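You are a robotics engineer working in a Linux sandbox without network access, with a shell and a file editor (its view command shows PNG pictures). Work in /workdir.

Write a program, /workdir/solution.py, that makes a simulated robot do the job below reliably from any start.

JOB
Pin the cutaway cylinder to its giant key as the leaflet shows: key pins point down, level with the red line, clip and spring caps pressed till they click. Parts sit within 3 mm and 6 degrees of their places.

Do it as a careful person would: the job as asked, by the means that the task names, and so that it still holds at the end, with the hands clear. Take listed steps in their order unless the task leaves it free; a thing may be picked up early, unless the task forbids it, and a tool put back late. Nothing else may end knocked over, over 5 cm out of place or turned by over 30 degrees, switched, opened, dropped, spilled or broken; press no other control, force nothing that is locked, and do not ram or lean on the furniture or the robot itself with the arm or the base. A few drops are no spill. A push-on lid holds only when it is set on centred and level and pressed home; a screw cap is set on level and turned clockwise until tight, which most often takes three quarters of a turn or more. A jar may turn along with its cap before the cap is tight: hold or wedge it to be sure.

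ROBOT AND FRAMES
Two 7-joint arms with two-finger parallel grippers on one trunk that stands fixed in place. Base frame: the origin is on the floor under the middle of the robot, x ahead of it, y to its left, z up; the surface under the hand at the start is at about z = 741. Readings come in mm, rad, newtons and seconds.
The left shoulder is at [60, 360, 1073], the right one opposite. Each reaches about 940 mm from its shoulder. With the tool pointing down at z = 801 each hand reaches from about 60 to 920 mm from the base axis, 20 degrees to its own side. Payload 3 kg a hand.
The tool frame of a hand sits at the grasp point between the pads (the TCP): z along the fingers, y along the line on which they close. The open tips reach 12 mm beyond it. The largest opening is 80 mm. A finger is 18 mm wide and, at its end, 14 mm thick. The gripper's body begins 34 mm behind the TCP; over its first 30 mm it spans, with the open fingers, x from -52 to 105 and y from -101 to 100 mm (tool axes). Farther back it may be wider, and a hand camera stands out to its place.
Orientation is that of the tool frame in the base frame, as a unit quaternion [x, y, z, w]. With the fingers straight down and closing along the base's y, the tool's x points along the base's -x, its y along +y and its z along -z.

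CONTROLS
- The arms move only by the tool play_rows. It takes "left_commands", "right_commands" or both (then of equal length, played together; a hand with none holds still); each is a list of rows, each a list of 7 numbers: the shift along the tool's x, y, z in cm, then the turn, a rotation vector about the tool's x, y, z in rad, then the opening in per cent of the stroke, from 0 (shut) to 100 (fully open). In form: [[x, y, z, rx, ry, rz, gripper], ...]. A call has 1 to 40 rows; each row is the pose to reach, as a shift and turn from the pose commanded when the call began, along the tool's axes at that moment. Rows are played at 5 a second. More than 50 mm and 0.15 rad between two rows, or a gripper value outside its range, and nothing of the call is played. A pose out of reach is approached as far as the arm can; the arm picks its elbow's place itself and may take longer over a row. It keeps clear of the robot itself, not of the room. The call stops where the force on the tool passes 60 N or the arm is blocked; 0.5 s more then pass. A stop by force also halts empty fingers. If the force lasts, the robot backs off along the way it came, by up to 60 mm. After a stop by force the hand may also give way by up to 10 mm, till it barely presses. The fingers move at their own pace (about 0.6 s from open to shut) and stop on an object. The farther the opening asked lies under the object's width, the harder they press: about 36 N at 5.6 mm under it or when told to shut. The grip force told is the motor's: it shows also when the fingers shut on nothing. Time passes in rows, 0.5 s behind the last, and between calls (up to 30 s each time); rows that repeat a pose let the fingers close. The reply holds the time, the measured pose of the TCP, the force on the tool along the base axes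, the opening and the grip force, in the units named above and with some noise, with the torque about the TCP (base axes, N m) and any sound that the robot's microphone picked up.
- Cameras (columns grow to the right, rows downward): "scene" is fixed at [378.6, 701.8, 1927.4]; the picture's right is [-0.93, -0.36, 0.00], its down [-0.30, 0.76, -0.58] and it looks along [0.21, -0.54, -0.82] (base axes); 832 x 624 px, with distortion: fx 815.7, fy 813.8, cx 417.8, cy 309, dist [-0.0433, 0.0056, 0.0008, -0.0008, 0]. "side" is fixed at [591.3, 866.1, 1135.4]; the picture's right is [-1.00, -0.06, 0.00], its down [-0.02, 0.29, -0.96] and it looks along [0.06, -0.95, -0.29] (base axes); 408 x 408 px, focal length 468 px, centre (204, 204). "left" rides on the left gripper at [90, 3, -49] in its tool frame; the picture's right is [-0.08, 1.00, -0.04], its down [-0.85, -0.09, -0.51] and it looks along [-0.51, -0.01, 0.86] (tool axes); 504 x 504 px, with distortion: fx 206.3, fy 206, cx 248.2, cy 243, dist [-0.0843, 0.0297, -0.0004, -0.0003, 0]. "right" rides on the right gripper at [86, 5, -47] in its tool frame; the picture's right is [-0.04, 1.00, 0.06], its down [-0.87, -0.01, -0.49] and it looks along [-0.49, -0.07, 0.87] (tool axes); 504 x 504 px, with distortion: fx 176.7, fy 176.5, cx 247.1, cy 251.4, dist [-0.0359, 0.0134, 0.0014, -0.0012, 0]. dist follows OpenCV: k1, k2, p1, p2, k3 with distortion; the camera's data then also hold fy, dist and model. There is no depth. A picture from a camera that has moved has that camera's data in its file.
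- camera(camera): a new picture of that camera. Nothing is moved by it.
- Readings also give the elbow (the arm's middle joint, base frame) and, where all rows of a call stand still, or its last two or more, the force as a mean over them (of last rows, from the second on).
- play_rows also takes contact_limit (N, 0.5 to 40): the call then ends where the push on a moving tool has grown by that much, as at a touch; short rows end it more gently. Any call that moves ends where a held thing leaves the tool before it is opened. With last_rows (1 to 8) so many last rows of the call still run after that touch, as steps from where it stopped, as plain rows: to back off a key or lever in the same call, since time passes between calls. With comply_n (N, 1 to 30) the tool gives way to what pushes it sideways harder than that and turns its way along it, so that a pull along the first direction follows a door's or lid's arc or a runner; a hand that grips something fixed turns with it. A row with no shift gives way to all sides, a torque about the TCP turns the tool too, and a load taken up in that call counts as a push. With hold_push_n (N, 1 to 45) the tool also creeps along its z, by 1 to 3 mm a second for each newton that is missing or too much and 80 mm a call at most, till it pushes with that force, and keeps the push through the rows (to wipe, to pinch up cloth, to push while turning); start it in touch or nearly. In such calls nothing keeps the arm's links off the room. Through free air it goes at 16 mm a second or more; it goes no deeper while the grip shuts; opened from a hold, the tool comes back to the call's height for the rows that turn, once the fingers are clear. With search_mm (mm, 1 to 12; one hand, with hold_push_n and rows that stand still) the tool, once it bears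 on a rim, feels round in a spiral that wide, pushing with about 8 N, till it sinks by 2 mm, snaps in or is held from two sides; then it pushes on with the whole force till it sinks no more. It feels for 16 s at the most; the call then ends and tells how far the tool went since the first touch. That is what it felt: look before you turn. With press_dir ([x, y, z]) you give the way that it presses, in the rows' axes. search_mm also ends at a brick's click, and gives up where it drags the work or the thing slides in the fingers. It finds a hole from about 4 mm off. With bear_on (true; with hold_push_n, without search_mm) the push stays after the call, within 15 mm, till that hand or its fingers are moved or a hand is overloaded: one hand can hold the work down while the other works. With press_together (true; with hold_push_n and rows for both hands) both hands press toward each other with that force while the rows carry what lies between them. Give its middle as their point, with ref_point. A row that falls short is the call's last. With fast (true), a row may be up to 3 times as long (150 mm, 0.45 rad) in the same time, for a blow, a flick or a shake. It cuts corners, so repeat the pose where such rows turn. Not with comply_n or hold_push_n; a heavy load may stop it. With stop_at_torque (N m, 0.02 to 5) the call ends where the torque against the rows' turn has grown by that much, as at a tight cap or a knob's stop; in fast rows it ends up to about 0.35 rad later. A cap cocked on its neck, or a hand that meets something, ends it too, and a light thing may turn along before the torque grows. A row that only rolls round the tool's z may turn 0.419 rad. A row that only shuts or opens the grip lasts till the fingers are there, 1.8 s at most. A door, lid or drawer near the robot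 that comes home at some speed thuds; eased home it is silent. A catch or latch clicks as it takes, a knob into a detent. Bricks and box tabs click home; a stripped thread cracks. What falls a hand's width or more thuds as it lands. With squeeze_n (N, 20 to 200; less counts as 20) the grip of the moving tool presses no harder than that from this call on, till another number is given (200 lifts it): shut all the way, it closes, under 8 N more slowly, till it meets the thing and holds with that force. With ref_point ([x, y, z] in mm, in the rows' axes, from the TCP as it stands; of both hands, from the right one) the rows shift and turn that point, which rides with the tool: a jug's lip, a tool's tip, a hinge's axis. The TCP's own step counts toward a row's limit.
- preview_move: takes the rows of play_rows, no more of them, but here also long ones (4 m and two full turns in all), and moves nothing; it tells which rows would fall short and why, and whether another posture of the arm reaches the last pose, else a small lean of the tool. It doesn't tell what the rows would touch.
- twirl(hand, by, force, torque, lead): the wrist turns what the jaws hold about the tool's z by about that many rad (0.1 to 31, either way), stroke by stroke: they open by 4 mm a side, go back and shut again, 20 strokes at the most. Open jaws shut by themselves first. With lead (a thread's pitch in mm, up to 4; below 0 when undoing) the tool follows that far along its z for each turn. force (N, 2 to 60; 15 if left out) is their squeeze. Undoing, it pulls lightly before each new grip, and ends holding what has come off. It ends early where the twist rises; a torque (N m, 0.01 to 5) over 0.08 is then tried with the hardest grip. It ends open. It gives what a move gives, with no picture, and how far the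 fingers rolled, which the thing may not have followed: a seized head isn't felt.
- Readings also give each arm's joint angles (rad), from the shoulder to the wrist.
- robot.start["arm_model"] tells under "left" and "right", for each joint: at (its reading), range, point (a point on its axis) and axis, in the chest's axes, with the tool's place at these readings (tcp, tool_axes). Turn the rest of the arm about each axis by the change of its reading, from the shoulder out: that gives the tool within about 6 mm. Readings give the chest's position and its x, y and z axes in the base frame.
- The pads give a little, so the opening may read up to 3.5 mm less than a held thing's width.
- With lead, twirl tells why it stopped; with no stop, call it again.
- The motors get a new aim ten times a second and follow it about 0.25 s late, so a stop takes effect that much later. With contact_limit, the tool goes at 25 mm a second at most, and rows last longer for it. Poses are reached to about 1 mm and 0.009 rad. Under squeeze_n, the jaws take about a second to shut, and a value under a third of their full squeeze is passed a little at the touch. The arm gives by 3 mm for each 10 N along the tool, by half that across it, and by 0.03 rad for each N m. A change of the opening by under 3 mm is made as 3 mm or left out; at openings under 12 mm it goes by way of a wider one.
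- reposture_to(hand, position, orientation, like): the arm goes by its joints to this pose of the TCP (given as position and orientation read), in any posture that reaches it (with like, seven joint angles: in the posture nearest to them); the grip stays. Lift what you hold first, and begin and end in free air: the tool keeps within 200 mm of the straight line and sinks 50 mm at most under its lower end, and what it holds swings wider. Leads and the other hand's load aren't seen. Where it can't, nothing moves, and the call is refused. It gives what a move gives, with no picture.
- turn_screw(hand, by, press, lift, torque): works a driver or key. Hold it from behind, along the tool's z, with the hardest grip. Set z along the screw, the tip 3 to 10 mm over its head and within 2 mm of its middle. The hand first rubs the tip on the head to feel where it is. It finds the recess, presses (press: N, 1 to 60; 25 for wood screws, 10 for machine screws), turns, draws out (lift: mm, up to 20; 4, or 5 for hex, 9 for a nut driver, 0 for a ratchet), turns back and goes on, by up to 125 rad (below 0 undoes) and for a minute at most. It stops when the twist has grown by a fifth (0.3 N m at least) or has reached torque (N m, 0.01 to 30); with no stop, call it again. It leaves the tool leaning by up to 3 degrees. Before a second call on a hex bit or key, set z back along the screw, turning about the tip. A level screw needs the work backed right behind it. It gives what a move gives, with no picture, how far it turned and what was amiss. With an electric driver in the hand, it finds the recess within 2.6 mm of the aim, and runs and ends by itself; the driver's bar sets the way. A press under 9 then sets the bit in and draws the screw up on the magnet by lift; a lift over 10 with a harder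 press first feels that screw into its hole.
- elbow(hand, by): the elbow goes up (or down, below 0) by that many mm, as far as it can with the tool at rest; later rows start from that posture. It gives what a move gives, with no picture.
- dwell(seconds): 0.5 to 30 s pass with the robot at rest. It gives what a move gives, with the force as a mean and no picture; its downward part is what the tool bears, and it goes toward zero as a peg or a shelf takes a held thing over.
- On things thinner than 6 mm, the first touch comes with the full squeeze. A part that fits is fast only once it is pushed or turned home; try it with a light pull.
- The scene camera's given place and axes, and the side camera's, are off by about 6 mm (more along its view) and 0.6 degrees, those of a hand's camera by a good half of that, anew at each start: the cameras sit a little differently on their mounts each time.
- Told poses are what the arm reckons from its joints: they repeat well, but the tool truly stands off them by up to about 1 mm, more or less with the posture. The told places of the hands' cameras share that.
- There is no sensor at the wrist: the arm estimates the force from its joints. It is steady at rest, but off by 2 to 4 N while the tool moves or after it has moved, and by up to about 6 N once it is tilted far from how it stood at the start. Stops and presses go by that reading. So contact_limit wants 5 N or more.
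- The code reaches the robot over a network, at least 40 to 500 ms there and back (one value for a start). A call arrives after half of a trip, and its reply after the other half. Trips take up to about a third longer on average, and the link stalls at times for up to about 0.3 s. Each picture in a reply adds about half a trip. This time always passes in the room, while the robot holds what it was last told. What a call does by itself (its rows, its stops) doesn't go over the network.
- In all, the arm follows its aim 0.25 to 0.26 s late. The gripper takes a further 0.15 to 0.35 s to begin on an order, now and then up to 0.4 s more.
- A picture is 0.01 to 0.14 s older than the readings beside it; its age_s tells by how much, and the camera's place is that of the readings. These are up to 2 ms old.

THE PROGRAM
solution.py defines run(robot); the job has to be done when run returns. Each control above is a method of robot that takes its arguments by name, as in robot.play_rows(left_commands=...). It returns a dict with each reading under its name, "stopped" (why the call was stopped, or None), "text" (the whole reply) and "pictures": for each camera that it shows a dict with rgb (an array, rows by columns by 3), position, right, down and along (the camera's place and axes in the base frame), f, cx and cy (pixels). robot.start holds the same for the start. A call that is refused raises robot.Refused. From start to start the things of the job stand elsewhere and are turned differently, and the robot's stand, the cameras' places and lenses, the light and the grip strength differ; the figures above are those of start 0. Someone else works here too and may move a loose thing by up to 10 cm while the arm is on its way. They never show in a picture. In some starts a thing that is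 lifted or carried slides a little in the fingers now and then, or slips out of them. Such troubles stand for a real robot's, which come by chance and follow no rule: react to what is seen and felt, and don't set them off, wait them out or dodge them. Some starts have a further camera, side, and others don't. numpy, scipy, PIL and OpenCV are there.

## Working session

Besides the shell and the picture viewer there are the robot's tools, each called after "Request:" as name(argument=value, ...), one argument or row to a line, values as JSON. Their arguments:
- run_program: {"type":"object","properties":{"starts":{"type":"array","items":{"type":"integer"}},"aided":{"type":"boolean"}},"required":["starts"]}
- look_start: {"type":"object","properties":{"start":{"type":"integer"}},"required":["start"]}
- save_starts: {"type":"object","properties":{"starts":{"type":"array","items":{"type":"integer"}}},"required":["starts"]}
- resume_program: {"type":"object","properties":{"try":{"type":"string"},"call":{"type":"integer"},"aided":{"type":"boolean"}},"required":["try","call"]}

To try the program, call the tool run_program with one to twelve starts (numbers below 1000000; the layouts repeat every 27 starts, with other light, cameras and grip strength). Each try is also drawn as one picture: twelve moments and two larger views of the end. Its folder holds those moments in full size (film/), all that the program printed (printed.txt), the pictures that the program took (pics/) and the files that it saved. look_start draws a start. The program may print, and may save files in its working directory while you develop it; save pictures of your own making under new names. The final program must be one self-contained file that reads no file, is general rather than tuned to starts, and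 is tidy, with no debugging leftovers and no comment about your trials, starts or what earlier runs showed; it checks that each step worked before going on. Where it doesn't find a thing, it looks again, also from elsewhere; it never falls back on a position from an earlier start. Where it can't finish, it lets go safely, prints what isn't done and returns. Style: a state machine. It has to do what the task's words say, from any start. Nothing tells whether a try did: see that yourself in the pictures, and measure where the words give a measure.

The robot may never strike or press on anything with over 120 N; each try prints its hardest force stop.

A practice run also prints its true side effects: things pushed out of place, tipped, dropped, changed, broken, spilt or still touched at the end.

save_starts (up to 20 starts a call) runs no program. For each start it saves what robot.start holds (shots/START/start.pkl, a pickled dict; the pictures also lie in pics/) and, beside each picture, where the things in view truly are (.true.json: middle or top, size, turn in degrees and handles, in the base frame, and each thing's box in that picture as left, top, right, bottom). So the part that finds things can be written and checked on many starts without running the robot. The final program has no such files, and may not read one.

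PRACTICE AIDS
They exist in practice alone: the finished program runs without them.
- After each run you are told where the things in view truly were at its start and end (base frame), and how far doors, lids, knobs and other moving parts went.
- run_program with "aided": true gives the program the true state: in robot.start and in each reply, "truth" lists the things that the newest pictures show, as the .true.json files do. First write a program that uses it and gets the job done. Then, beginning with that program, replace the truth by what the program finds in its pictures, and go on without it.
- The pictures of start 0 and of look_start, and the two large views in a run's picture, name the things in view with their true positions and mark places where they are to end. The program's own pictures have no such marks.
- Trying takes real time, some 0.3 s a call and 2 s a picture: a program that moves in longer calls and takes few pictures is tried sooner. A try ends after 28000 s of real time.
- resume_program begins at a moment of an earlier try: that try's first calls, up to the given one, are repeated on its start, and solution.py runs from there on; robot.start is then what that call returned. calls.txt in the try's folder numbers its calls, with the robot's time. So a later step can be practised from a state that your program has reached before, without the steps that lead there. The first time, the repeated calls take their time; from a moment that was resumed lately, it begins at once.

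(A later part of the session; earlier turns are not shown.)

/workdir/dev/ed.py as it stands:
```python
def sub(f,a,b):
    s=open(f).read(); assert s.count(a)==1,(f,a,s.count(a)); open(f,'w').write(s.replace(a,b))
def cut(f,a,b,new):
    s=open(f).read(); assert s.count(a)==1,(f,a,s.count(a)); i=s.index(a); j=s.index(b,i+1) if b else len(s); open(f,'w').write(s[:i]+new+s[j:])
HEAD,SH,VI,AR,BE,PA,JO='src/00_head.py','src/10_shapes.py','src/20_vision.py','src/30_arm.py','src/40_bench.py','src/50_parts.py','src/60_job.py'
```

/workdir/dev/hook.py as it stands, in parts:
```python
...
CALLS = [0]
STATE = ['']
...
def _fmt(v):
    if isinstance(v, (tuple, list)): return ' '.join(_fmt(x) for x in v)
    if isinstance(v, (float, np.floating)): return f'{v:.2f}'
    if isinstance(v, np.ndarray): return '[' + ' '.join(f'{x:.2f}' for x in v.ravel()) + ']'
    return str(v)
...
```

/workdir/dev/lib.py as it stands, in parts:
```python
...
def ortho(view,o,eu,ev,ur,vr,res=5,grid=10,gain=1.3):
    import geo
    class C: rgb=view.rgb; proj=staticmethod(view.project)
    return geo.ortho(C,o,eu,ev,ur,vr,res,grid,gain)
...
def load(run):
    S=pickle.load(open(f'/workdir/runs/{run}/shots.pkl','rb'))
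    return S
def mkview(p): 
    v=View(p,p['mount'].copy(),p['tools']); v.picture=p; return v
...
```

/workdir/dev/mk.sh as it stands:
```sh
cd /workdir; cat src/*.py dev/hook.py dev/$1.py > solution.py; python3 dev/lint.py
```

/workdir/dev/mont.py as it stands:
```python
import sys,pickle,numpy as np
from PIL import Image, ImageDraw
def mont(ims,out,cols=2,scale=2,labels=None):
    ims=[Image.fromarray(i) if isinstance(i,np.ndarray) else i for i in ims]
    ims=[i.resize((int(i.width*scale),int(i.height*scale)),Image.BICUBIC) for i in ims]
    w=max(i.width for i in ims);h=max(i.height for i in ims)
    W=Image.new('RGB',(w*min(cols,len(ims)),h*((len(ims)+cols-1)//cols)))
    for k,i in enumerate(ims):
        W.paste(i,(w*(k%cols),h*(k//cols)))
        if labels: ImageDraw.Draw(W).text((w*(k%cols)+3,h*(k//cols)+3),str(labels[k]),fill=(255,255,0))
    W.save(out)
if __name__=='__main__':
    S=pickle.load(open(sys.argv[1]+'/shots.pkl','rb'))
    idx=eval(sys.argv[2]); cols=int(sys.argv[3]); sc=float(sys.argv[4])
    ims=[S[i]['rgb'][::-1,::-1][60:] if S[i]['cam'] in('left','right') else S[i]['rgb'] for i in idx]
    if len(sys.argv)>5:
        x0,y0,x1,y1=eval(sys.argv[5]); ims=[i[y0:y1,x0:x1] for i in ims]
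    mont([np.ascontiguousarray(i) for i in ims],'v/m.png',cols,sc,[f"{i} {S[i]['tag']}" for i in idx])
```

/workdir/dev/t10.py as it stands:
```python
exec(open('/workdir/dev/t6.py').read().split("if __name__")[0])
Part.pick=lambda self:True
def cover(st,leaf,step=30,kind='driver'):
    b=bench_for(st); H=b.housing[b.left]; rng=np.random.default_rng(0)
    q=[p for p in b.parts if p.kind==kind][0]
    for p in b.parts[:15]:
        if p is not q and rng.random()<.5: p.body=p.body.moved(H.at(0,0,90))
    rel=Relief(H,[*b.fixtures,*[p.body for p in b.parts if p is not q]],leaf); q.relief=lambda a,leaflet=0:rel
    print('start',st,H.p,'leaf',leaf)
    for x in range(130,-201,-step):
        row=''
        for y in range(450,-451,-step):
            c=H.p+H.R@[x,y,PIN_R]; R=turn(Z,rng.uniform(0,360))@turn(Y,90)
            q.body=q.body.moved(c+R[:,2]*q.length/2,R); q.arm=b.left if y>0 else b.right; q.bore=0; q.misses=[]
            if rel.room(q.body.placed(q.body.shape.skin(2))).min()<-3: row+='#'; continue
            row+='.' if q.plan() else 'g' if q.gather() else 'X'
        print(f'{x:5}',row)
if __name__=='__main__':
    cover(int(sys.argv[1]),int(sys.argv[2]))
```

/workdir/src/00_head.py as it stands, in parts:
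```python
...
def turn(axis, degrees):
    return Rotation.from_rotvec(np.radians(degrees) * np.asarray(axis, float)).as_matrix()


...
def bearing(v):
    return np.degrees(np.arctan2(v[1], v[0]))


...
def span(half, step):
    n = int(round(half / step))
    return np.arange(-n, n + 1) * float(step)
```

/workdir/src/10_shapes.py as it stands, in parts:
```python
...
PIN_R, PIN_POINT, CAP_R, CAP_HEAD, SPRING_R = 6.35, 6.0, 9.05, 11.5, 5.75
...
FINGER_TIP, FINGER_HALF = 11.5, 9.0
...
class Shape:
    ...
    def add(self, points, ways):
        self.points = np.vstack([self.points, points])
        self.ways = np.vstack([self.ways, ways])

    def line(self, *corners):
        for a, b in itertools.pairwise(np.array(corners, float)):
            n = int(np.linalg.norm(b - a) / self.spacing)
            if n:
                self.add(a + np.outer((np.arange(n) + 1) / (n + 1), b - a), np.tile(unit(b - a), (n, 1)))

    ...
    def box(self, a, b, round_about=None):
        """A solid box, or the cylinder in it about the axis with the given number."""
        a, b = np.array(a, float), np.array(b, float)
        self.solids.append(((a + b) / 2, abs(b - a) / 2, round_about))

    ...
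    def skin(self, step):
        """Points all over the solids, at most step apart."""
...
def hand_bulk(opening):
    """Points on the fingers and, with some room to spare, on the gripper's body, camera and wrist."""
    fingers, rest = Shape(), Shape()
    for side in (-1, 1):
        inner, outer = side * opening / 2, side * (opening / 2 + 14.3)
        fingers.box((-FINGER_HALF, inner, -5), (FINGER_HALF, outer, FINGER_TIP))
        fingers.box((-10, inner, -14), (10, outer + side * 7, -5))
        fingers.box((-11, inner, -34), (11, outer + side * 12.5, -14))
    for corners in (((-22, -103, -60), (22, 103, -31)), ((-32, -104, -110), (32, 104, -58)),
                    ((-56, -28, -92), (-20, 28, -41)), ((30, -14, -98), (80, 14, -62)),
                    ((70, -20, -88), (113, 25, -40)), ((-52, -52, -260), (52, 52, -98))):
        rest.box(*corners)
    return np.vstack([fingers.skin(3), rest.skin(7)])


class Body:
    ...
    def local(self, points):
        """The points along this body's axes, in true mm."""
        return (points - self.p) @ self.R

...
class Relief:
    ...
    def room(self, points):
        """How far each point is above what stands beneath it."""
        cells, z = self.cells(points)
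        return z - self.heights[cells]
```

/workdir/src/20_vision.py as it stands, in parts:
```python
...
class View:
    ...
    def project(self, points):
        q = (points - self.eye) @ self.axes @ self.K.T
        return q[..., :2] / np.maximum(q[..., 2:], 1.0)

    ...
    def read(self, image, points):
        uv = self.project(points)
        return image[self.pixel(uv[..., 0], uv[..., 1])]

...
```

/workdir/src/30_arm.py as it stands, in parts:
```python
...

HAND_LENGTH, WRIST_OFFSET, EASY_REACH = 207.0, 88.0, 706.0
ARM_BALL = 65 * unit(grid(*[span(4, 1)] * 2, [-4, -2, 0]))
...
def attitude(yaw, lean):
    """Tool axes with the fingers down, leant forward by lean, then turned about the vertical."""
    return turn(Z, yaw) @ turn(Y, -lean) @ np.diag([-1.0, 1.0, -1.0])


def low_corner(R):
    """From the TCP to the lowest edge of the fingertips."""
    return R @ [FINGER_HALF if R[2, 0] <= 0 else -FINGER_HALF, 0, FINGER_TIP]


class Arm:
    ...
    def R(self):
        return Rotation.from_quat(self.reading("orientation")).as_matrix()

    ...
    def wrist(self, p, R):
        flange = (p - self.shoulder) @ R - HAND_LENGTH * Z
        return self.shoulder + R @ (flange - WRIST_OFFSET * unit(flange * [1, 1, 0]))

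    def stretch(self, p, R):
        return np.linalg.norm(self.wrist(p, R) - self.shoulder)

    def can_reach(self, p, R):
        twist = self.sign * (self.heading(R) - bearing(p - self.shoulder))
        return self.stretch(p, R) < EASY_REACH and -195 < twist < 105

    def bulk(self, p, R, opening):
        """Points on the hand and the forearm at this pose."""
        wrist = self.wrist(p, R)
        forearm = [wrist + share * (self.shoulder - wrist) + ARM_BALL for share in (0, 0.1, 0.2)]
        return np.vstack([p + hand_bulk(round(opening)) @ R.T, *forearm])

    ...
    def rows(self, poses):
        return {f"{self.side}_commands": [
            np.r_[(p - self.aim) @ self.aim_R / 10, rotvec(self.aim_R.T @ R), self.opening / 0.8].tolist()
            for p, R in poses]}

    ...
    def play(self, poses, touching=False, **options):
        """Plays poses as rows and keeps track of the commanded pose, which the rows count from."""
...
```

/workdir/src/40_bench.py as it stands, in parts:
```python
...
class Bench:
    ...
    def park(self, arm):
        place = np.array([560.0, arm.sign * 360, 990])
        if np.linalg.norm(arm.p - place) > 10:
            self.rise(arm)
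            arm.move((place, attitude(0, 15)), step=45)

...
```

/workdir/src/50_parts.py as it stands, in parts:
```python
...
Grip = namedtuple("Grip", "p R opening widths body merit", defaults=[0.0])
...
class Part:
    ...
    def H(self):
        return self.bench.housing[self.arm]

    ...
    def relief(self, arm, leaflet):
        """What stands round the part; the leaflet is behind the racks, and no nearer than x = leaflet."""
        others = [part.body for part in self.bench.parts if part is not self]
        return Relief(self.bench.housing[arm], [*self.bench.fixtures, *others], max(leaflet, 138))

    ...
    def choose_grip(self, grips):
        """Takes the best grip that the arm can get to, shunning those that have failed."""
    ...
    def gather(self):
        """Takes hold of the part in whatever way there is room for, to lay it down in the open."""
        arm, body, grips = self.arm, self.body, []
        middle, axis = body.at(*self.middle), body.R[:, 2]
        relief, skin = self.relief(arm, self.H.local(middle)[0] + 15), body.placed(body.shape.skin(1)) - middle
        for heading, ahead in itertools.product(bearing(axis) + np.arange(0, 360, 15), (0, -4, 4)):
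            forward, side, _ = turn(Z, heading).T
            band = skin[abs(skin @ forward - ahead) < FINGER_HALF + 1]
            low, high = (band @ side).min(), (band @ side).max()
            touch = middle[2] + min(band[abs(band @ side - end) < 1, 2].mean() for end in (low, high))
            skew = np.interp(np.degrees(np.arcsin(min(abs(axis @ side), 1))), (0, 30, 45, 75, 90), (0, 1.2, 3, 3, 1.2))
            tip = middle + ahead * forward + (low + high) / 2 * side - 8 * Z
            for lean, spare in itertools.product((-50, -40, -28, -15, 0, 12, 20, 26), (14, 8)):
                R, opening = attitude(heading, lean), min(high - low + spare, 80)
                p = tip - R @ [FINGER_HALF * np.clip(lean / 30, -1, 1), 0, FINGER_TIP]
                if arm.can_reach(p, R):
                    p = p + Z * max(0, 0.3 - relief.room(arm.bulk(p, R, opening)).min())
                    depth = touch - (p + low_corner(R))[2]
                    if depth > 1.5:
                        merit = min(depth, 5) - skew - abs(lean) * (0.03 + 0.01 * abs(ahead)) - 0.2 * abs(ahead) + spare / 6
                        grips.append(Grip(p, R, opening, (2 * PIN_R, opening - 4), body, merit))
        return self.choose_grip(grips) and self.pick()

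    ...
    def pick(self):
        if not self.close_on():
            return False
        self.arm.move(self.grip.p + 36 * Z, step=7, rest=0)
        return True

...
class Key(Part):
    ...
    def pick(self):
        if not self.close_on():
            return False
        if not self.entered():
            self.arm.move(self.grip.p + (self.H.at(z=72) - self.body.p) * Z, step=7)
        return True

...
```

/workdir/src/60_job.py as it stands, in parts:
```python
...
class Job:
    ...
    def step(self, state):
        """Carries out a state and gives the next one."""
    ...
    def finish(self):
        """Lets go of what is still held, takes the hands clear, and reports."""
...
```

Request:
run_program(
  starts=[0],
  aided=true,
)

```text
start 0: the program ran to its end; ended at 23 s after 46 calls; force stops 0; side effects: none; picture: runs/020_start0/film.png
truly, at the start (base frame, mm): giant key middle [660.0, -253.0, 776.0], turned -91.0 degrees; red key pin middle [693.0, 307.0, 758.0], turned -91.0 degrees; driver pin middle [826.0, -216.0, 756.0], turned -91.0 degrees; green key pin middle [694.0, 351.0, 763.0], turned -91.0 degrees; driver pin middle [775.0, 175.0, 756.0], turned -91.0 degrees; blue key pin middle [777.0, 262.0, 760.0], turned -91.0 degrees; driver pin middle [827.0, -173.0, 756.0], turned -91.0 degrees; purple key pin middle [692.0, 264.0, 765.0], turned -91.0 degrees; driver pin middle [776.0, 218.0, 756.0], turned -91.0 degrees; yellow key pin middle [824.0, -303.0, 762.0], turned -91.0 degrees; driver pin middle [825.0, -260.0, 756.0], turned -91.0 degrees; spring cap middle [690.0, 177.0, 761.0], turned -91.0 degrees; spring cap middle [779.0, 349.0, 761.0], turned -91.0 degrees; spring cap middle [778.0,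 305.0, 761.0], turned -91.0 degrees; spring cap middle [691.0, 220.0, 761.0], turned -91.0 degrees; spring cap middle [823.0, -347.0, 761.0], turned -91.0 degrees
truly, at the end (base frame, mm): giant key middle [660.0, -253.0, 776.0], turned -91.0 degrees; red key pin middle [693.0, 307.0, 758.0], turned -91.0 degrees; driver pin middle [826.0, -216.0, 756.0], turned -91.0 degrees; green key pin middle [694.0, 351.0, 763.0], turned -91.0 degrees; driver pin middle [775.0, 175.0, 756.0], turned -91.0 degrees; blue key pin middle [777.0, 262.0, 760.0], turned -91.0 degrees; driver pin middle [827.0, -173.0, 756.0], turned -91.0 degrees; purple key pin middle [692.0, 264.0, 765.0], turned -91.0 degrees; driver pin middle [776.0, 218.0, 756.0], turned -91.0 degrees; yellow key pin middle [824.0, -303.0, 762.0], turned -91.0 degrees; driver pin middle [825.0, -260.0, 756.0], turned -91.0 degrees; spring cap middle [690.0, 177.0, 761.0], turned -91.0 degrees; spring cap middle [779.0, 349.0, 761.0], turned -91.0 degrees; spring cap middle [778.0, 305.0, 761.0], turned -91.0 degrees; spring cap middle [691.0, 220.0, 761.0], turned -91.0 degrees; spring cap middle [823.0, -347.0, 761.0], turned -91.0 degrees
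```

```bash
cd /workdir && grep -E 'REACH|ODD' runs/020_start0/log.txt | cut -c1-200; cat > /tmp/a.py <<'E'
exec(open('/workdir/dev/lib.py').read())
S=load('020_start0'); ims=[]
BOX=(((-22, -103, -60), (22, 103, -31)), ((-32, -104, -110), (32, 104, -58)),((-56, -28, -92), (-20, 28, -41)), ((30, -14, -98), (80, 14, -62)),((70, -20, -88), (113, 25, -40)), ((-52, -52, -260), (52, 52, -98)))
for p in S:
    v=mkview(p); P,R,_=p['tools']['left']
    im=cv2.resize(np.clip(v.rgb*1.2,0,255).astype(np.uint8),None,fx=2,fy=2,interpolation=cv2.INTER_CUBIC)
    for a,b in BOX:
        C=np.array(list(itertools.product(*zip(a,b))),float); uv=v.project(P+C@R.T)*2
        for i,j in itertools.combinations(range(8),2):
            if (C[i]!=C[j]).sum()==1: cv2.line(im,tuple(uv[i].astype(int).tolist()),tuple(uv[j].astype(int).tolist()),(0,255,255),1)
    c=(v.project(np.array([P-60*R[:,2]]))[0]*2).astype(int)
    im=cv2.copyMakeBorder(im,300,300,300,300,cv2.BORDER_CONSTANT)
    ims.append(np.ascontiguousarray(im[c[1]+300-200:c[1]+300+200,c[0]+300-280:c[0]+300+280][::-1,::-1]))
mont(ims,'v/m.png',2,1.1)
E
python3 /tmp/a.py
```

```text
REACH 0 0 [(704, True), (708, True), (711, True), (714, True), (717, True)]
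REACH 0 20 [(704, True), (708, True), (711, True), (714, True), (717, True)]
REACH 0 26 [(704, True), (708, True), (711, True), (714, True), (717, True)]
REACH -175 -28 [(704, True), (708, True), (711, True), (714, True), (717, True)]
REACH -175 -45 [(704, True), (708, True), (711, True), (714, True), (717, True)]
REACH -90 0 [(704, True), (708, True), (711, True), (714, True), (717, True)]
REACH -30 20 [(704, True), (708, True), (711, True), (714, True), (717, True)]
```

View /workdir/v/m.png

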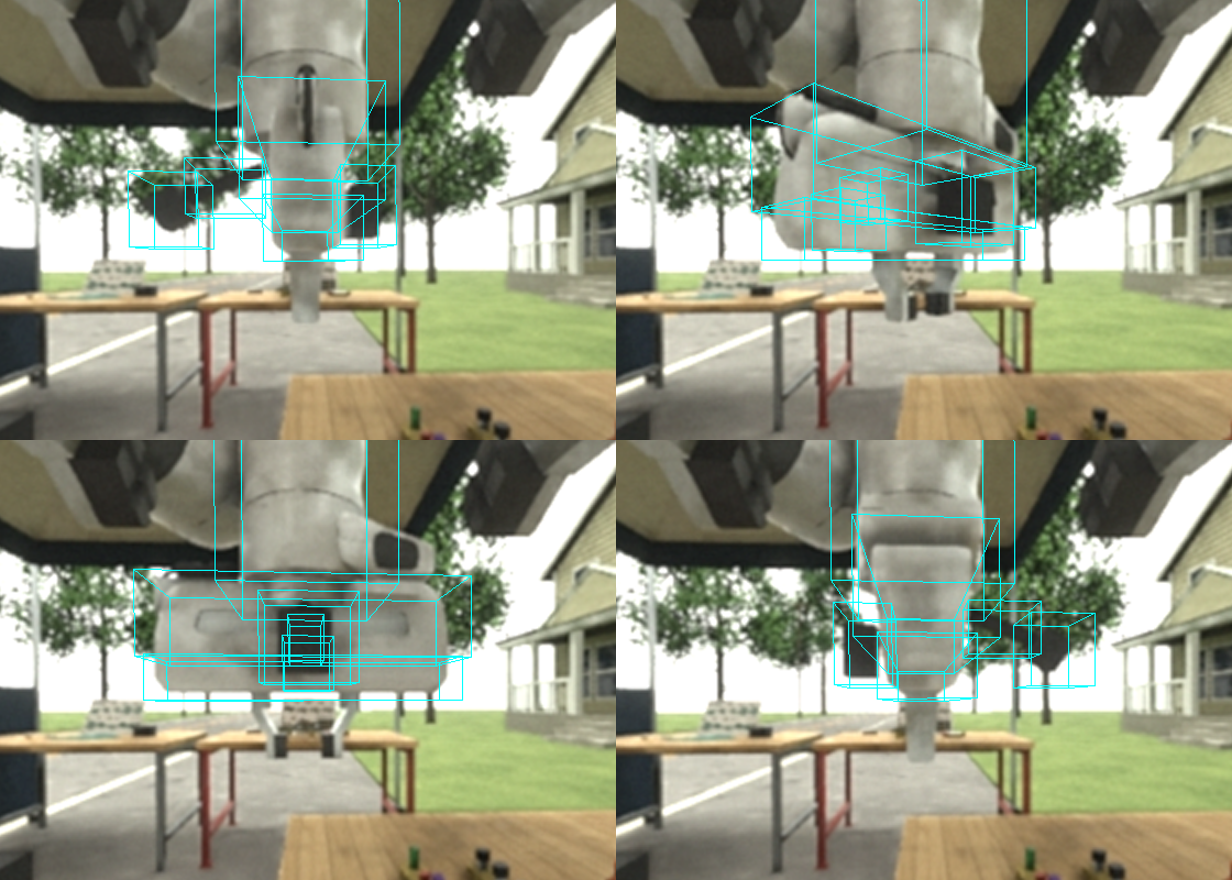

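```bash
cd /workdir && cat > /tmp/a.py <<'E'
exec(open('/workdir/dev/lib.py').read())
S=load('020_start0'); ims=[]
for i,off,ax,ur in ((0,0,0,(-70,125)),(3,0,0,(-70,125)),(0,-92,0,(-70,70)),(2,0,1,(-115,115)),(2,-50,1,(-70,70))):
    p=S[i]; v=mkview(p); P,R,_=p['tools']['left']
    o=P+R[:,1-ax]*off
    ims.append(ortho(v,o,R[:,ax],-R[:,2],ur,(-15,150),res=2.7,grid=10))
mont(ims,'v/m.png',2,1)
for st in range(0,27,3):
    s=pickle.load(open(f'shots/{st}/start.pkl','rb'))
    print([((np.array(s['pictures'][k]['position'])-s[k+'_position'])@Rotation.from_quat(s[k+'_orientation']).as_matrix()).round().tolist() for k in('left','right')],end=' ')
E
python3 /tmp/a.py
```

```text
[[90.0, 3.0, -48.0], [85.0, 6.0, -47.0]] [[92.0, 4.0, -47.0], [84.0, 4.0, -48.0]] [[89.0, 4.0, -52.0], [87.0, 6.0, -53.0]] [[90.0, 5.0, -49.0], [84.0, -4.0, -47.0]] [[92.0, 6.0, -48.0], [91.0, 1.0, -48.0]] [[90.0, 2.0, -48.0], [91.0, 1.0, -49.0]] [[89.0, 1.0, -52.0], [92.0, -0.0, -51.0]] [[95.0, -4.0, -51.0], [86.0, 6.0, -48.0]] [[86.0, -1.0, -51.0], [93.0, 5.0, -51.0]] 
```

View /workdir/v/m.png

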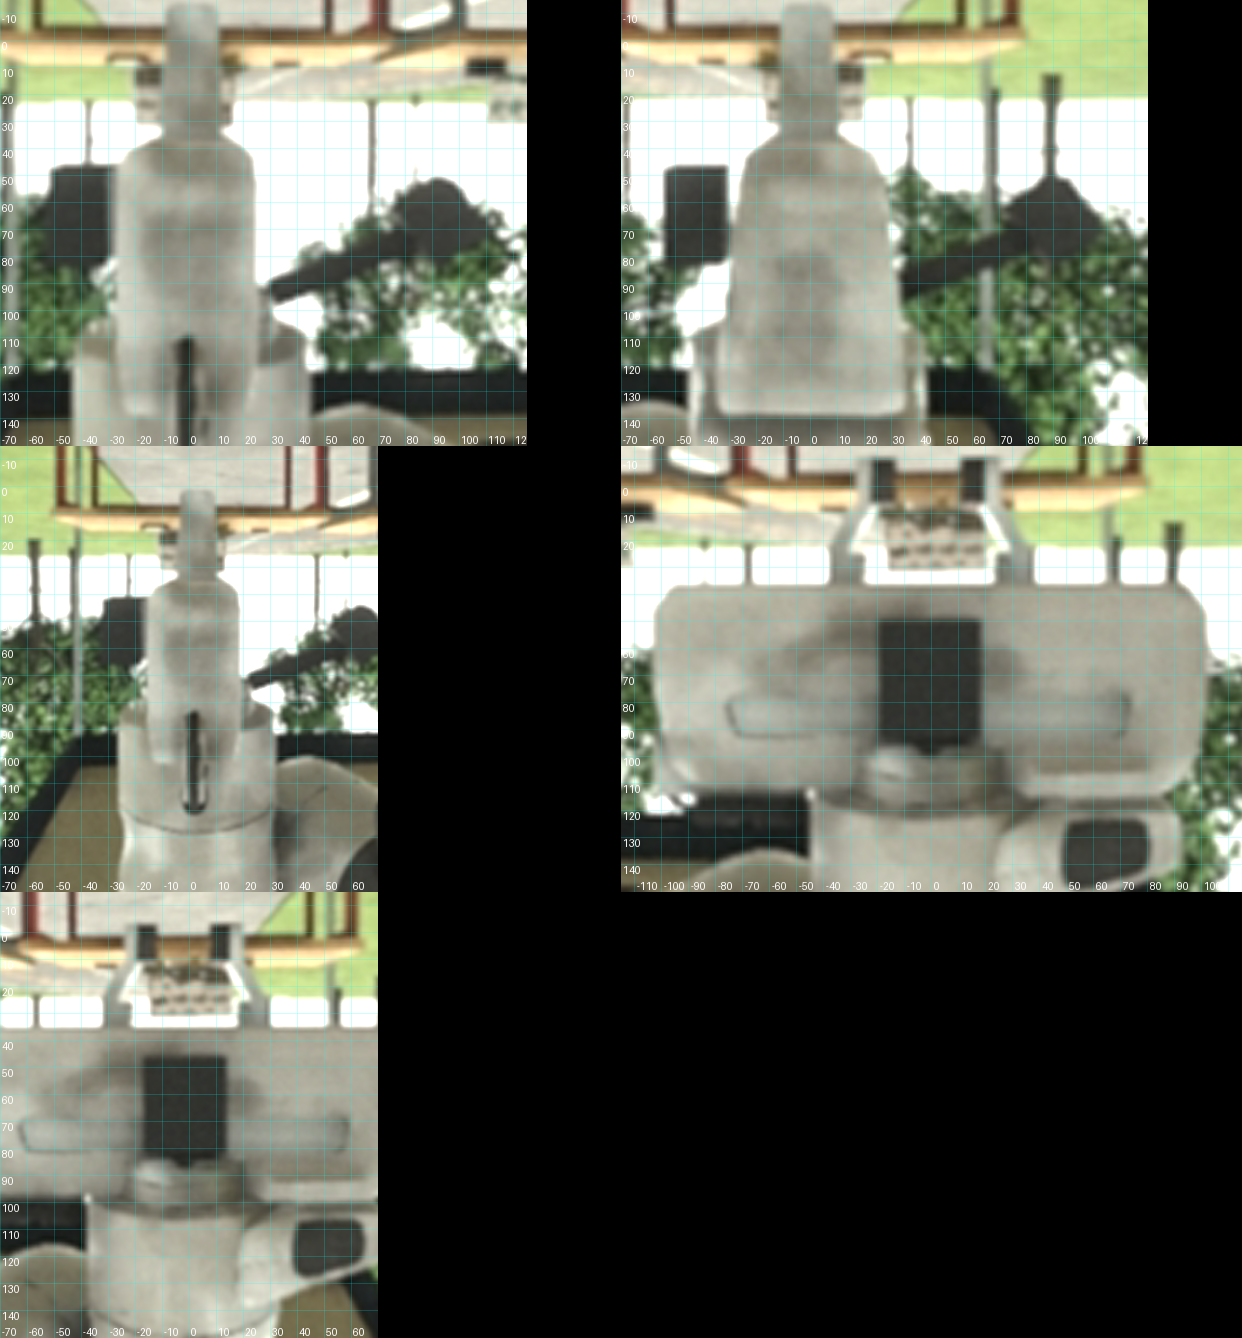

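```bash
cd /workdir && python3 - <<'E'
exec(open('dev/ed.py').read())
cut(SH,"    for corners in (((-22, -103, -60)","    return np.vstack([fingers","""    for corners in (((-14, -97, -40), (14, 97, -34)), ((-19, -102, -62), (19, 102, -39)),
                    ((-31, -104, -105), (31, 104, -62)), ((-53, -18, -85), (-20, 18, -44)),
                    ((30, -12, -98), (80, 12, -66)), ((76, -18, -62), (101, 20, -47)),
                    ((76, -18, -82), (113, 20, -60)), ((-68, 15, -142), (-15, 72, -106))):
        rest.box(*corners)
    rest.box((-48, -48, -260), (48, 48, -103), 2)
""")
sub(SH,"Points on the fingers and, with some room to spare, on the gripper's body, camera and wrist.","Points on the fingers, the gripper's body, the camera and the wrist.")
sub(AR,"HAND_LENGTH, WRIST_OFFSET, EASY_REACH = 207.0, 88.0, 706.0","HAND_LENGTH, WRIST_OFFSET, EASY_REACH, FULL_REACH = 207.0, 88.0, 706.0, 715.0")
sub(AR,"""    def can_reach(self, p, R):""","""    def can_reach(self, p, R, reach=EASY_REACH):""")
sub(AR,"return self.stretch(p, R) < EASY_REACH and -195","return self.stretch(p, R) < reach and -195")
cut(PA,"        for heading, ahead in itertools.product(bearing(axis)","        return self.choose_grip(grips) and self.pick()","""        for heading, ahead in itertools.product(bearing(axis) + np.arange(0, 360, 15), span(15, 5)):
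            forward, side, _ = turn(Z, heading).T
            if abs(ahead) > max(abs(skin @ forward)) + FINGER_HALF - 7:
                continue
            band = skin[abs(skin @ forward - ahead) < FINGER_HALF + 1]
            low, high = (band @ side).min(), (band @ side).max()
            touch = middle[2] + min(band[abs(band @ side - end) < 1, 2].mean() for end in (low, high))
            skew = np.interp(np.degrees(np.arcsin(min(abs(axis @ side), 1))), (0, 30, 45, 75, 90), (0, 1.2, 3, 3, 1.2))
            tip = middle + ahead * forward + (low + high) / 2 * side - 8 * Z
            for lean, spare in itertools.product((-52, -44, -36, -28, -15, 0, 12, 20, 26, 31), (14, 8)):
                R, opening = attitude(heading, lean), min(high - low + spare, 80)
                p = tip - R @ [FINGER_HALF * np.clip(lean / 30, -1, 1), 0, FINGER_TIP]
                if arm.can_reach(p, R, FULL_REACH):
                    p = p + Z * max(0, 0.3 - relief.room(arm.bulk(p, R, opening)).min())
                    depth = touch - (p + low_corner(R))[2]
                    if depth > 1.5:
                        merit = min(depth, 5) - skew - abs(lean) * (0.03 + 0.01 * abs(ahead)) - 0.2 * abs(ahead) + spare / 6
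                        grips.append(Grip(p, R, opening, (2 * PIN_R, opening - 4), body, merit))
""")
E
(timeout 280 python3 dev/t10.py 3 145 > /tmp/o1 &  timeout 280 python3 dev/t10.py 3 220 > /tmp/o2; wait); (timeout 280 python3 dev/t10.py 0 145 > /tmp/o3 &  timeout 280 python3 dev/t10.py 0 220 > /tmp/o4; wait);  paste /tmp/o1 /tmp/o2 /tmp/o3 /tmp/o4 | head -10
```

```text
start 3 [781.6  -13.77 737.97] leaf 145	start 3 [781.6  -13.77 737.97] leaf 220	start 0 [744.7   15.69 740.51] leaf 145	start 0 [744.7   15.69 740.51] leaf 220
  130 ggg.gXX##XXXXXXXXXXXggggggggggg	  130 ggg.ggX##XXXXXXXXXXggggggggggg.	  130 ggggggg##XgggXXXXXXXggggggggggg	  130 g.ggggg##ggggXXXXXgggggggggggg.
  100 ggggggg##XgXXXXXXXXXg#######g.g	  100 ggggggg##XgXXXXXXXXgg#######g.g	  100 ggggggg##XggXXXXXXXXg#######g.g	  100 ggggggg##gggXXXXXXXgg#######g.g
   70 ..gggggg#ggXXXXXXXXXg#######gg.	   70 ..gggggg#ggXXXXXXXXgg#######gg.	   70 .ggggggg#gggXXXXXXXgg#######gg.	   70 .ggggggg#gggXXXXXXXgg#######gg.
   40 g.g########g#######Xgggg.gg..gg	   40 g.g########g#######Xgggg.gg..gg	   40 gg.########g#######ggggg.gg..gg	   40 gg.########g#######ggggg.gg..gg
   10 gggg#######g########gggg.g.....	   10 gggg#######g########gggg.g.....	   10 gggg#######g########gggg.g.....	   10 gggg#######g########gggg.g.....
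  -20 .g.ggggggggg#######.ggg.ggg...g	  -20 .g.ggggggggg#######.ggg.ggg...g	  -20 .g.ggggggggg#######.ggg.ggg...g	  -20 .g.ggggggggg#######.ggg.ggg...g
  -50 .gg########g#######.ggggg#gg...	  -50 .gg########g#######.ggggg#gg...	  -50 ...########g#######gggggg#gg...	  -50 ...########g#######gggggg#gg...
  -80 g..g#######g.ggg....gg####g....	  -80 g..g#######g.ggg....gg####g....	  -80 g..g#######g.ggg....gg####gg...	  -80 g..g#######g.ggg....gg####gg...
 -110 ..gg..g..g.gg.g....g..gggggg...	 -110 ..gg..g..g.gg.g....g..gggggg...	 -110 ..gg..g..g.gg.g....g..gggggg...	 -110 ..gg..g..g.gg.g....g..gggggg...
```

```bash
cd /workdir && python3 - <<'E'
exec(open('dev/ed.py').read())
sub(BE,"attitude(0, 15)), step=45)","attitude(0, 15)), step=40)")
E
cat > dev/drop.py <<'E'
def main(robot):
    rng=np.random.default_rng(int(abs(robot.start['pictures']['scene']['rgb'].sum())))
    job=Job(robot); dropped=set(); play=Arm.play
    def play3(self,poses,**o):
        q=job.part
        if self.holding and STATE[0]=='align' and not o and q not in dropped:
            dropped.add(q)
            if rng.random()<CHANCE.get(q.kind,CHANCE['pin']):
                k=rng.integers(0,min(len(poses)-2,26)); seg=poses[:k+3]; cmd=self.rows(seg+seg[-1:]*7)
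                for r in list(cmd.values())[0][k:k+4]: r[6]=(self.width+18)/.8
                self.readings.update(robot.play_rows(**cmd)); CALLS[0]+=1
                self.aim,self.aim_R=seg[-1]; self.holding=False
                print('DROP at',_fmt(q.H.local(poses[k][0]))); raise Slipped
        return play(self,poses,**o)
    Arm.play=play3
    state='survey'; broken=set()
    while True:
        job.visits[state]+=1
        nxt=job.step(state)
        if state=='choose':
            if nxt=='stop': break
            if getattr(job.part,'bore',None) in broken: nxt='choose'
            if job.part.kind==LAST: break
        elif nxt=='stop' or job.visits[nxt]>=4:
            print('DROP GIVEUP',job.part.name); broken.add(getattr(job.part,'bore',1))
            if job.part.arm.holding: job.step('lay_down')
            if job.part.kind=='key': break
            nxt='choose'
        state=nxt
    job.finish()
E
cat > dev/d1.py <<'E'
CHANCE={'pin':.5,'key':0,'clip':0}; LAST=None
E
cat dev/drop.py >> dev/d1.py; sh dev/mk.sh d1
```

```text
(no output)
```

Request:
run_program(
  starts=[3,4,5,6],
  aided=true,
)

```text
start 3: the program ran to its end; ended at 1716 s after 647 calls; force stops 0; side effects: none; picture: runs/021_start3/film.png
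truly, at the start (base frame, mm): giant key middle [683.0, -277.0, 774.0], turned -94.0 degrees; red key pin middle [741.0, 326.0, 755.0], turned -94.0 degrees; driver pin middle [826.0, 320.0, 754.0], turned -94.0 degrees; green key pin middle [841.0, -379.0, 761.0], turned -94.0 degrees; driver pin middle [818.0, 188.0, 754.0], turned -94.0 degrees; blue key pin middle [815.0, 144.0, 757.0], turned -94.0 degrees; driver pin middle [821.0, 232.0, 754.0], turned -94.0 degrees; purple key pin middle [730.0, 149.0, 763.0], turned -94.0 degrees; driver pin middle [733.0, 193.0, 754.0], turned -94.0 degrees; yellow key pin middle [844.0, -335.0, 759.0], turned -94.0 degrees; driver pin middle [823.0, 276.0, 754.0], turned -94.0 degrees; spring cap middle [853.0, -203.0, 759.0], turned -94.0 degrees; spring cap middle [850.0, -247.0, 759.0], turned -94.0 degrees; spring cap middle [847.0, -291.0, 759.0], turned -94.0 degrees; spring cap middle [736.0, 238.0, 759.0], turned -94.0 degrees; spring cap middle [739.0, 282.0, 759.0], turned -94.0 degrees
truly, at the end (base frame, mm): giant key middle [777.0, -47.0, 787.0], turned -94.0 degrees; red key pin middle [624.0, 18.0, 745.0], turned -79.0 degrees; driver pin middle [776.0, -64.0, 836.0], turned -148.0 degrees; green key pin middle [781.0, 12.0, 805.0], turned -37.0 degrees; driver pin middle [781.0, 11.0, 836.0], turned -144.0 degrees; blue key pin middle [770.0, 93.0, 745.0], turned -99.0 degrees; driver pin middle [821.0, 232.0, 754.0], turned -94.0 degrees; purple key pin middle [778.0, -39.0, 803.0], turned -147.0 degrees; driver pin middle [733.0, 193.0, 754.0], turned -94.0 degrees; yellow key pin middle [776.0, -64.0, 807.0], turned -36.0 degrees; driver pin middle [778.0, -39.0, 836.0], turned -139.0 degrees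; spring cap middle [853.0, -203.0, 759.0], turned -94.0 degrees; spring cap middle [778.0, -39.0, 866.0], turned -37.0 degrees; spring cap middle [629.0, -25.0, 746.0], turned 77.0 degrees; spring cap middle [736.0, 238.0, 759.0], turned -94.0 degrees; spring cap middle [781.0, 11.0, 866.0], turned -153.0 degrees

start 4: the program ran to its end; ended at 1566 s after 653 calls; force stops 0; side effects: none; picture: runs/021_start4/film.png
truly, at the start (base frame, mm): giant key middle [689.0, -214.0, 775.0], turned -86.0 degrees; red key pin middle [860.0, -291.0, 757.0], turned -86.0 degrees; driver pin middle [760.0, 266.0, 755.0], turned -86.0 degrees; green key pin middle [763.0, 223.0, 763.0], turned -86.0 degrees; driver pin middle [754.0, 351.0, 755.0], turned -86.0 degrees; blue key pin middle [666.0, 388.0, 759.0], turned -86.0 degrees; driver pin middle [757.0, 308.0, 755.0], turned -86.0 degrees; purple key pin middle [854.0, -206.0, 765.0], turned -86.0 degrees; driver pin middle [675.0, 260.0, 755.0], turned -86.0 degrees; yellow key pin middle [669.0, 345.0, 761.0], turned -86.0 degrees; driver pin middle [848.0, -121.0, 755.0], turned -86.0 degrees; spring cap middle [672.0, 302.0, 761.0], turned -86.0 degrees; spring cap middle [851.0, -164.0, 761.0], turned -86.0 degrees; spring cap middle [678.0, 217.0, 761.0], turned -86.0 degrees; spring cap middle [857.0, -249.0, 761.0], turned -86.0 degrees; spring cap middle [751.0, 394.0, 761.0], turned -86.0 degrees
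truly, at the end (base frame, mm): giant key middle [752.0, 27.0, 788.0], turned -86.0 degrees; red key pin middle [947.0, -256.0, 747.0], turned -146.0 degrees; driver pin middle [748.0, 83.0, 835.0], turned 171.0 degrees; green key pin middle [748.0, 83.0, 805.0], turned 174.0 degrees; driver pin middle [754.0, 351.0, 755.0], turned -86.0 degrees; blue key pin middle [749.0, 59.0, 809.0], turned -83.0 degrees; driver pin middle [749.0, 59.0, 835.0], turned -138.0 degrees; purple key pin middle [617.0, 26.0, 747.0], turned 75.0 degrees; driver pin middle [675.0, 260.0, 755.0], turned -86.0 degrees; yellow key pin middle [595.0, 67.0, 747.0], turned 105.0 degrees; driver pin middle [848.0, -121.0, 755.0], turned -86.0 degrees; spring cap middle [748.0, 83.0, 864.0], turned -146.0 degrees; spring cap middle [851.0, -164.0, 761.0], turned -86.0 degrees; spring cap middle [678.0, 217.0, 761.0], turned -86.0 degrees; spring cap middle [857.0, -249.0, 761.0], turned -86.0 degrees; spring cap middle [750.0, 59.0, 864.0], turned -146.0 degrees

start 5: the program ran to its end; ended at 2177 s after 785 calls; force stops 0; side effects: none; picture: runs/021_start5/film.png
truly, at the start (base frame, mm): giant key middle [680.0, -291.0, 767.0], turned -93.0 degrees; red key pin middle [806.0, 178.0, 749.0], turned -93.0 degrees; driver pin middle [812.0, 306.0, 748.0], turned -93.0 degrees; green key pin middle [727.0, 310.0, 755.0], turned -93.0 degrees; driver pin middle [810.0, 263.0, 748.0], turned -93.0 degrees; blue key pin middle [719.0, 139.0, 751.0], turned -93.0 degrees; driver pin middle [808.0, 221.0, 748.0], turned -93.0 degrees; purple key pin middle [723.0, 224.0, 757.0], turned -93.0 degrees; driver pin middle [842.0, -344.0, 748.0], turned -93.0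 degrees; yellow key pin middle [725.0, 267.0, 753.0], turned -93.0 degrees; driver pin middle [804.0, 135.0, 748.0], turned -93.0 degrees; spring cap middle [848.0, -216.0, 753.0], turned -93.0 degrees; spring cap middle [846.0, -259.0, 753.0], turned -93.0 degrees; spring cap middle [844.0, -302.0, 753.0], turned -93.0 degrees; spring cap middle [721.0, 182.0, 753.0], turned -93.0 degrees; spring cap middle [840.0, -387.0, 753.0], turned -93.0 degrees
truly, at the end (base frame, mm): giant key middle [770.0, -59.0, 780.0], turned -93.0 degrees; red key pin middle [741.0, 36.0, 756.0], turned 113.0 degrees; driver pin middle [812.0, 306.0, 748.0], turned -93.0 degrees; green key pin middle [639.0, -2.0, 739.0], turned -138.0 degrees; driver pin middle [810.0, 263.0, 748.0], turned -93.0 degrees; blue key pin middle [600.0, 14.0, 739.0], turned 109.0 degrees; driver pin middle [808.0, 221.0, 748.0], turned -93.0 degrees; purple key pin middle [662.0, 12.0, 739.0], turned -73.0 degrees; driver pin middle [842.0, -344.0, 748.0], turned -93.0 degrees; yellow key pin middle [610.0, -4.0, 739.0], turned -88.0 degrees; driver pin middle [804.0, 135.0, 748.0], turned -81.0 degrees; spring cap middle [848.0, -216.0, 753.0], turned -93.0 degrees; spring cap middle [846.0, -259.0, 753.0], turned -93.0 degrees; spring cap middle [844.0, -302.0, 753.0], turned -93.0 degrees; spring cap middle [721.0, 182.0, 753.0], turned -94.0 degrees; spring cap middle [840.0, -387.0, 753.0], turned -93.0 degrees

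start 6: the program ran to its end; ended at 1240 s after 563 calls; force stops 0; side effects: none; picture: runs/021_start6/film.png
truly, at the start (base frame, mm): giant key middle [675.0, -299.0, 778.0], turned -93.0 degrees; red key pin middle [724.0, 173.0, 760.0], turned -93.0 degrees; driver pin middle [816.0, 296.0, 759.0], turned -93.0 degrees; green key pin middle [840.0, -312.0, 766.0], turned -93.0 degrees; driver pin middle [814.0, 253.0, 759.0], turned -93.0 degrees; blue key pin middle [845.0, -227.0, 762.0], turned -93.0 degrees; driver pin middle [811.0, 210.0, 759.0], turned -93.0 degrees; purple key pin middle [729.0, 258.0, 768.0], turned -93.0 degrees; driver pin middle [808.0, 168.0, 759.0], turned -93.0 degrees; yellow key pin middle [726.0, 216.0, 764.0], turned -93.0 degrees; driver pin middle [806.0, 125.0, 759.0], turned -93.0 degrees; spring cap middle [731.0, 301.0, 764.0], turned -93.0 degrees; spring cap middle [843.0, -270.0, 764.0], turned -93.0 degrees; spring cap middle [721.0, 130.0, 764.0], turned -93.0 degrees; spring cap middle [837.0, -355.0, 764.0], turned -93.0 degrees; spring cap middle [835.0, -397.0, 764.0], turned -93.0 degrees
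truly, at the end (base frame, mm): giant key middle [770.0, -68.0, 791.0], turned -94.0 degrees; red key pin middle [774.0, 12.0, 814.0], turned -150.0 degrees; driver pin middle [768.0, -83.0, 838.0], turned -152.0 degrees; green key pin middle [619.0, -45.0, 750.0], turned -105.0 degrees; driver pin middle [814.0, 253.0, 759.0], turned -93.0 degrees; blue key pin middle [846.0, -186.0, 750.0], turned 23.0 degrees; driver pin middle [811.0, 210.0, 759.0], turned -93.0 degrees; purple key pin middle [637.0, -4.0, 750.0], turned 105.0 degrees; driver pin middle [808.0, 168.0, 759.0], turned -93.0 degrees; yellow key pin middle [768.0, -84.0, 810.0], turned -168.0 degrees; driver pin middle [775.0, 12.0, 838.0], turned 165.0 degrees; spring cap middle [731.0, 301.0, 764.0], turned -93.0 degrees; spring cap middle [843.0, -270.0, 764.0], turned -93.0 degrees; spring cap middle [774.0, 12.0, 867.0], turned -153.0 degrees; spring cap middle [837.0, -355.0, 764.0], turned -93.0 degrees; spring cap middle [768.0, -84.0, 867.0], turned -33.0 degrees
```

```bash
cd /workdir && cat > dev/rec.py <<'E'
import sys,re
# compact story of each recovery
for d in sys.argv[1:]:
    print('##',d)
    for blk in open(d+'/log.txt').read().split('=====')[1:]:
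        L=blk.split('\n')
        if not any(l.startswith(('FAILED','SLIPPED','BLOCKED','REFUSED','ODD')) for l in L): continue
        o=[]
        for l in L[1:]:
            n=[float(x) for x in re.findall(r'-?\d+\.?\d*',l)]; w=l.split()
            if l.startswith('inspect'): o.append(f'i({n[5]:.0f},{n[6]:.0f},{n[7]:.0f} z{n[10]:.1f}){n[4]:.2f}')
            elif l.startswith('grip'): o.append(f'g{n[4]:.0f}/{n[5]:.0f}')
            elif l.startswith('STATE') and w[1] in('seek','lay_down'): o.append(f'{w[1].upper()}@{w[-1]}')
            elif l.startswith(('FAILED','BLOCKED','REFUSED','SLIPPED')) and w[1]!='review': o.append(w[0][0]+':'+w[1])
            elif l.startswith('gauge'): o.append(f'G{n[0]:.2f}/{n[1]:.2f}')
            elif l.startswith('entry'): o.append('e')
            elif l.startswith('ODD'): o.append('ODD'+('-reach' if 'reach' in l else '-left' if 'left the tool' in l else '-thud' if 'thud' in l else ''))
            elif 'GIVEUP' in l: o.append('GIVEUP')
        h=L[0].split(); print('*',h[0],h[-6][0] if len(h)>6 else '',' '.join(o)[:int(__import__('os').environ.get('W',420))])
E
python3 dev/rec.py runs/021_*
```

```text
## runs/021_start3
* red l g-13/3 S:align SEEK@48 i(-59,334,21 z-0.9)0.22 i(-31,174,6 z-0.0)0.67 F:plan g-8/26 F:gather SEEK@57 i(-39,189,6 z-0.1)0.65 F:plan g-1/12 LAY_DOWN@60 SEEK@60 i(-154,18,6 z-0.1)0.68 g-160/-50 g-160/-46 F:plan g-160/-0 g20/-0 LAY_DOWN@63 SEEK@63 i(-160,18,6 z-0.0)0.68 g-160/-47 g-160/-43 F:plan g-160/-0 g20/-0 LAY_DOWN@66 GIVEUP
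* blue l g35/9 S:align SEEK@67 i(22,155,20 z-0.9)0.16 i(-13,105,6 z-0.1)0.68 F:plan F:gather SEEK@76 i(-13,105,7 z-0.1)0.68 F:plan F:gather SEEK@79 i(-13,105,7 z-0.0)0.68 F:plan F:gather SEEK@82 i(-14,105,7 z-0.1)0.68 F:plan F:gather GIVEUP
* spring r g-0/3 S:align SEEK@98 i(87,-274,29 z0.3)0.33 i(31,-157,5 z-1.0)0.47 F:plan g92/-0 LAY_DOWN@107 SEEK@107 i(-143,-16,9 z0.1)0.61 g198/-38 g198/-42 g198/-46 g198/-50 F:plan g18/-0 LAY_DOWN@110 SEEK@110 i(-158,-20,9 z0.1)0.58 g165/-36 g165/-40 g165/-44 g165/-48 F:plan g-15/12 LAY_DOWN@113 SEEK@113 i(-147,-20,9 z0.1)0.55 g169/-36 g169/-40 g169/-44 g169/-48 F:plan g169/-0 g-11/-0 LAY_DOWN@116 GIVEUP
## runs/021_start4
* red r g0/17 S:align SEEK@36 i(87,-367,13 z-0.0)0.50 i(174,-325,6 z-0.1)0.72 F:plan F:gather SEEK@45 i(174,-325,6 z-0.1)0.79 F:plan F:gather SEEK@48 i(174,-325,6 z-0.1)0.78 F:plan F:gather SEEK@51 i(174,-325,6 z-0.1)0.78 F:plan F:gather GIVEUP
* purple r g0/7 S:align SEEK@55 i(93,-258,26 z0.0)0.77 F:plan g-34/20 LAY_DOWN@58 SEEK@58 i(-140,-20,6 z0.1)0.58 F:plan g-19/-0 LAY_DOWN@61 SEEK@61 i(-148,-19,6 z0.0)0.79 F:plan g-19/-0 LAY_DOWN@64 SEEK@64 i(-156,-17,6 z-0.0)0.77 g161/-50 g161/-46 F:plan g161/-0 g-19/-0 LAY_DOWN@67 GIVEUP
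* yellow l g0/3 S:align SEEK@68 i(-69,276,7 z0.0)0.63 F:plan F:gather SEEK@71 i(-50,287,5 z0.0)0.50 i(-29,216,6 z-0.0)0.69 F:plan g-189/-0 g-9/-0 LAY_DOWN@80 SEEK@80 i(-156,12,7 z0.0)0.78 g-214/-50 g-214/-46 g-214/-42 F:plan g-214/-0 g-34/-0 LAY_DOWN@83 SEEK@83 i(-137,18,6 z-0.0)0.76 g-169/-44 g-169/-48 F:plan g11/-0 LAY_DOWN@86 GIVEUP
* blue l g0/3 S:align SEEK@87 i(-54,327,18 z-0.1)0.33 i(-48,373,6 z0.0)0.73 g102/-49 G0.73/0.72 e
* driver l g0/3 S:align F:check SEEK@106 i(21,203,10 z0.1)0.40 i(6,64,139 z1.0)0.56 g0/3 G0.77/0.84 e
## runs/021_start5
* blue l g0/9 S:align SEEK@36 i(-60,163,10 z-1.0)0.57 F:plan F:gather SEEK@39 i(-61,162,22 z0.7)0.22 i(-40,21,22 z-0.1)0.75 F:plan g-176/-44 g-176/-52 g4/26 LAY_DOWN@48 SEEK@48 i(-118,7,16 z0.0)0.15 i(-81,55,6 z-0.1)0.77 g-157/-51 F:plan g23/12 LAY_DOWN@57 SEEK@57 i(-142,21,6 z-0.0)0.76 g-162/-49 g-162/-45 F:plan g-162/-0 g18/-0 LAY_DOWN@60 GIVEUP
* purple l g0/13 S:align SEEK@61 i(-53,264,17 z0.1)0.36 i(5,231,6 z-0.0)0.71 F:plan g1/-15 LAY_DOWN@70 SEEK@70 i(-149,18,18 z0.1)0.55 g-164/-50 g-164/-46 g-164/-42 g-164/-38 F:plan g-164/-0 g16/-0 LAY_DOWN@73 SEEK@73 i(-115,30,7 z0.0)0.67 F:plan g18/-0 LAY_DOWN@76 SEEK@76 i(-156,17,18 z0.0)0.73 F:plan g17/-0 LAY_DOWN@79 GIVEUP
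* yellow l g0/17 S:align SEEK@80 ODD i(-61,288,23 z-0.9)0.20 i(-94,133,6 z-0.0)0.80 F:plan g-6/-0 LAY_DOWN@89 SEEK@89 i(-139,36,6 z0.0)0.83 F:plan g-101/-0 LAY_DOWN@92 SEEK@92 i(-151,15,6 z0.0)0.68 F:plan g28/-0 F:gather SEEK@95 i(-151,14,6 z0.0)0.66 F:plan g-152/-0 g-152/-15 g-167/-0 g28/20 F:gather GIVEUP
* green l g0/5 S:align F:check SEEK@101 i(-48,333,11 z-0.0)0.39 i(-166,109,6 z-0.0)0.74 g-213/-50 g-213/-46 F:plan g-213/-0 g-33/-0 LAY_DOWN@110 SEEK@110 i(-160,19,6 z-0.0)0.54 F:plan g-7/-0 F:gather SEEK@113 i(-159,19,6 z-0.0)0.56 i(-159,19,6 z-0.0)0.59 F:plan g-188/-0 g-203/-0 g-38/-0 LAY_DOWN@122 SEEK@122 i(-131,25,6 z0.0)0.38 i(-139,13,6 z-0.0)0.68 F:plan g54/26 F:gather GIVEUP
* red l g0/3 S:align
* driver l g35/3 S:align SEEK@134 ODD i(25,160,15 z1.0)0.50 i(-109,-47,6 z-0.0)0.52 g-117/-43 F:plan g63/26 LAY_DOWN@143 ODD-left S:lay_down SEEK@143 i(-126,-31,4 z0.0)0.14 i(-154,-31,6 z0.0)0.55 g-177/-51 g-177/-47 g-177/-43 F:plan g-177/-0 g3/-0 LAY_DOWN@152 SEEK@152 i(-132,24,19 z0.1)0.52 g-163/-50 g-163/-40 g-163/-46 F:plan g-163/-0 g17/-0 LAY_DOWN@155 SEEK@155 i(-168,14,6 z0.0)0.60 g-175/-50 g-175/-46 g-175/-42 F:plan g-10
## runs/021_start6
* green r g0/3 S:align SEEK@36 i(86,-271,11 z-1.0)0.41 i(26,-147,5 z-0.0)0.64 F:plan g93/12 LAY_DOWN@45 SEEK@45 i(-152,-18,5 z-0.0)0.65 g169/-49 g169/-45 F:plan g169/-0 g-11/-0 LAY_DOWN@48 SEEK@48 i(-155,-17,5 z-0.0)0.64 g169/-49 g169/-45 F:plan g169/-0 g-11/-0 LAY_DOWN@51 SEEK@51 i(-155,-17,5 z-0.0)0.64 g168/-50 g168/-46 F:plan g168/-0 g-12/-0 LAY_DOWN@54 GIVEUP
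* blue r g0/3 S:align SEEK@55 i(85,-186,15 z-1.0)0.57 F:plan F:gather SEEK@58 i(85,-186,15 z-1.0)0.57 F:plan F:gather SEEK@61 i(86,-186,15 z-1.0)0.55 F:plan F:gather SEEK@64 i(86,-186,15 z-1.0)0.56 F:plan F:gather GIVEUP
* purple l g-0/15 S:align SEEK@76 i(-69,271,7 z0.0)0.52 F:plan F:gather SEEK@79 i(-54,281,13 z0.0)0.43 i(-23,152,6 z-0.0)0.73 F:plan g-47/-0 LAY_DOWN@88 SEEK@88 i(-140,24,6 z-0.0)0.75 g-146/-48 g-146/-44 F:plan g34/-0 LAY_DOWN@91 SEEK@91 i(-138,22,6 z0.0)0.74 g-162/-49 g-162/-45 g-162/-41 F:plan g18/-0 LAY_DOWN@94 GIVEUP
```

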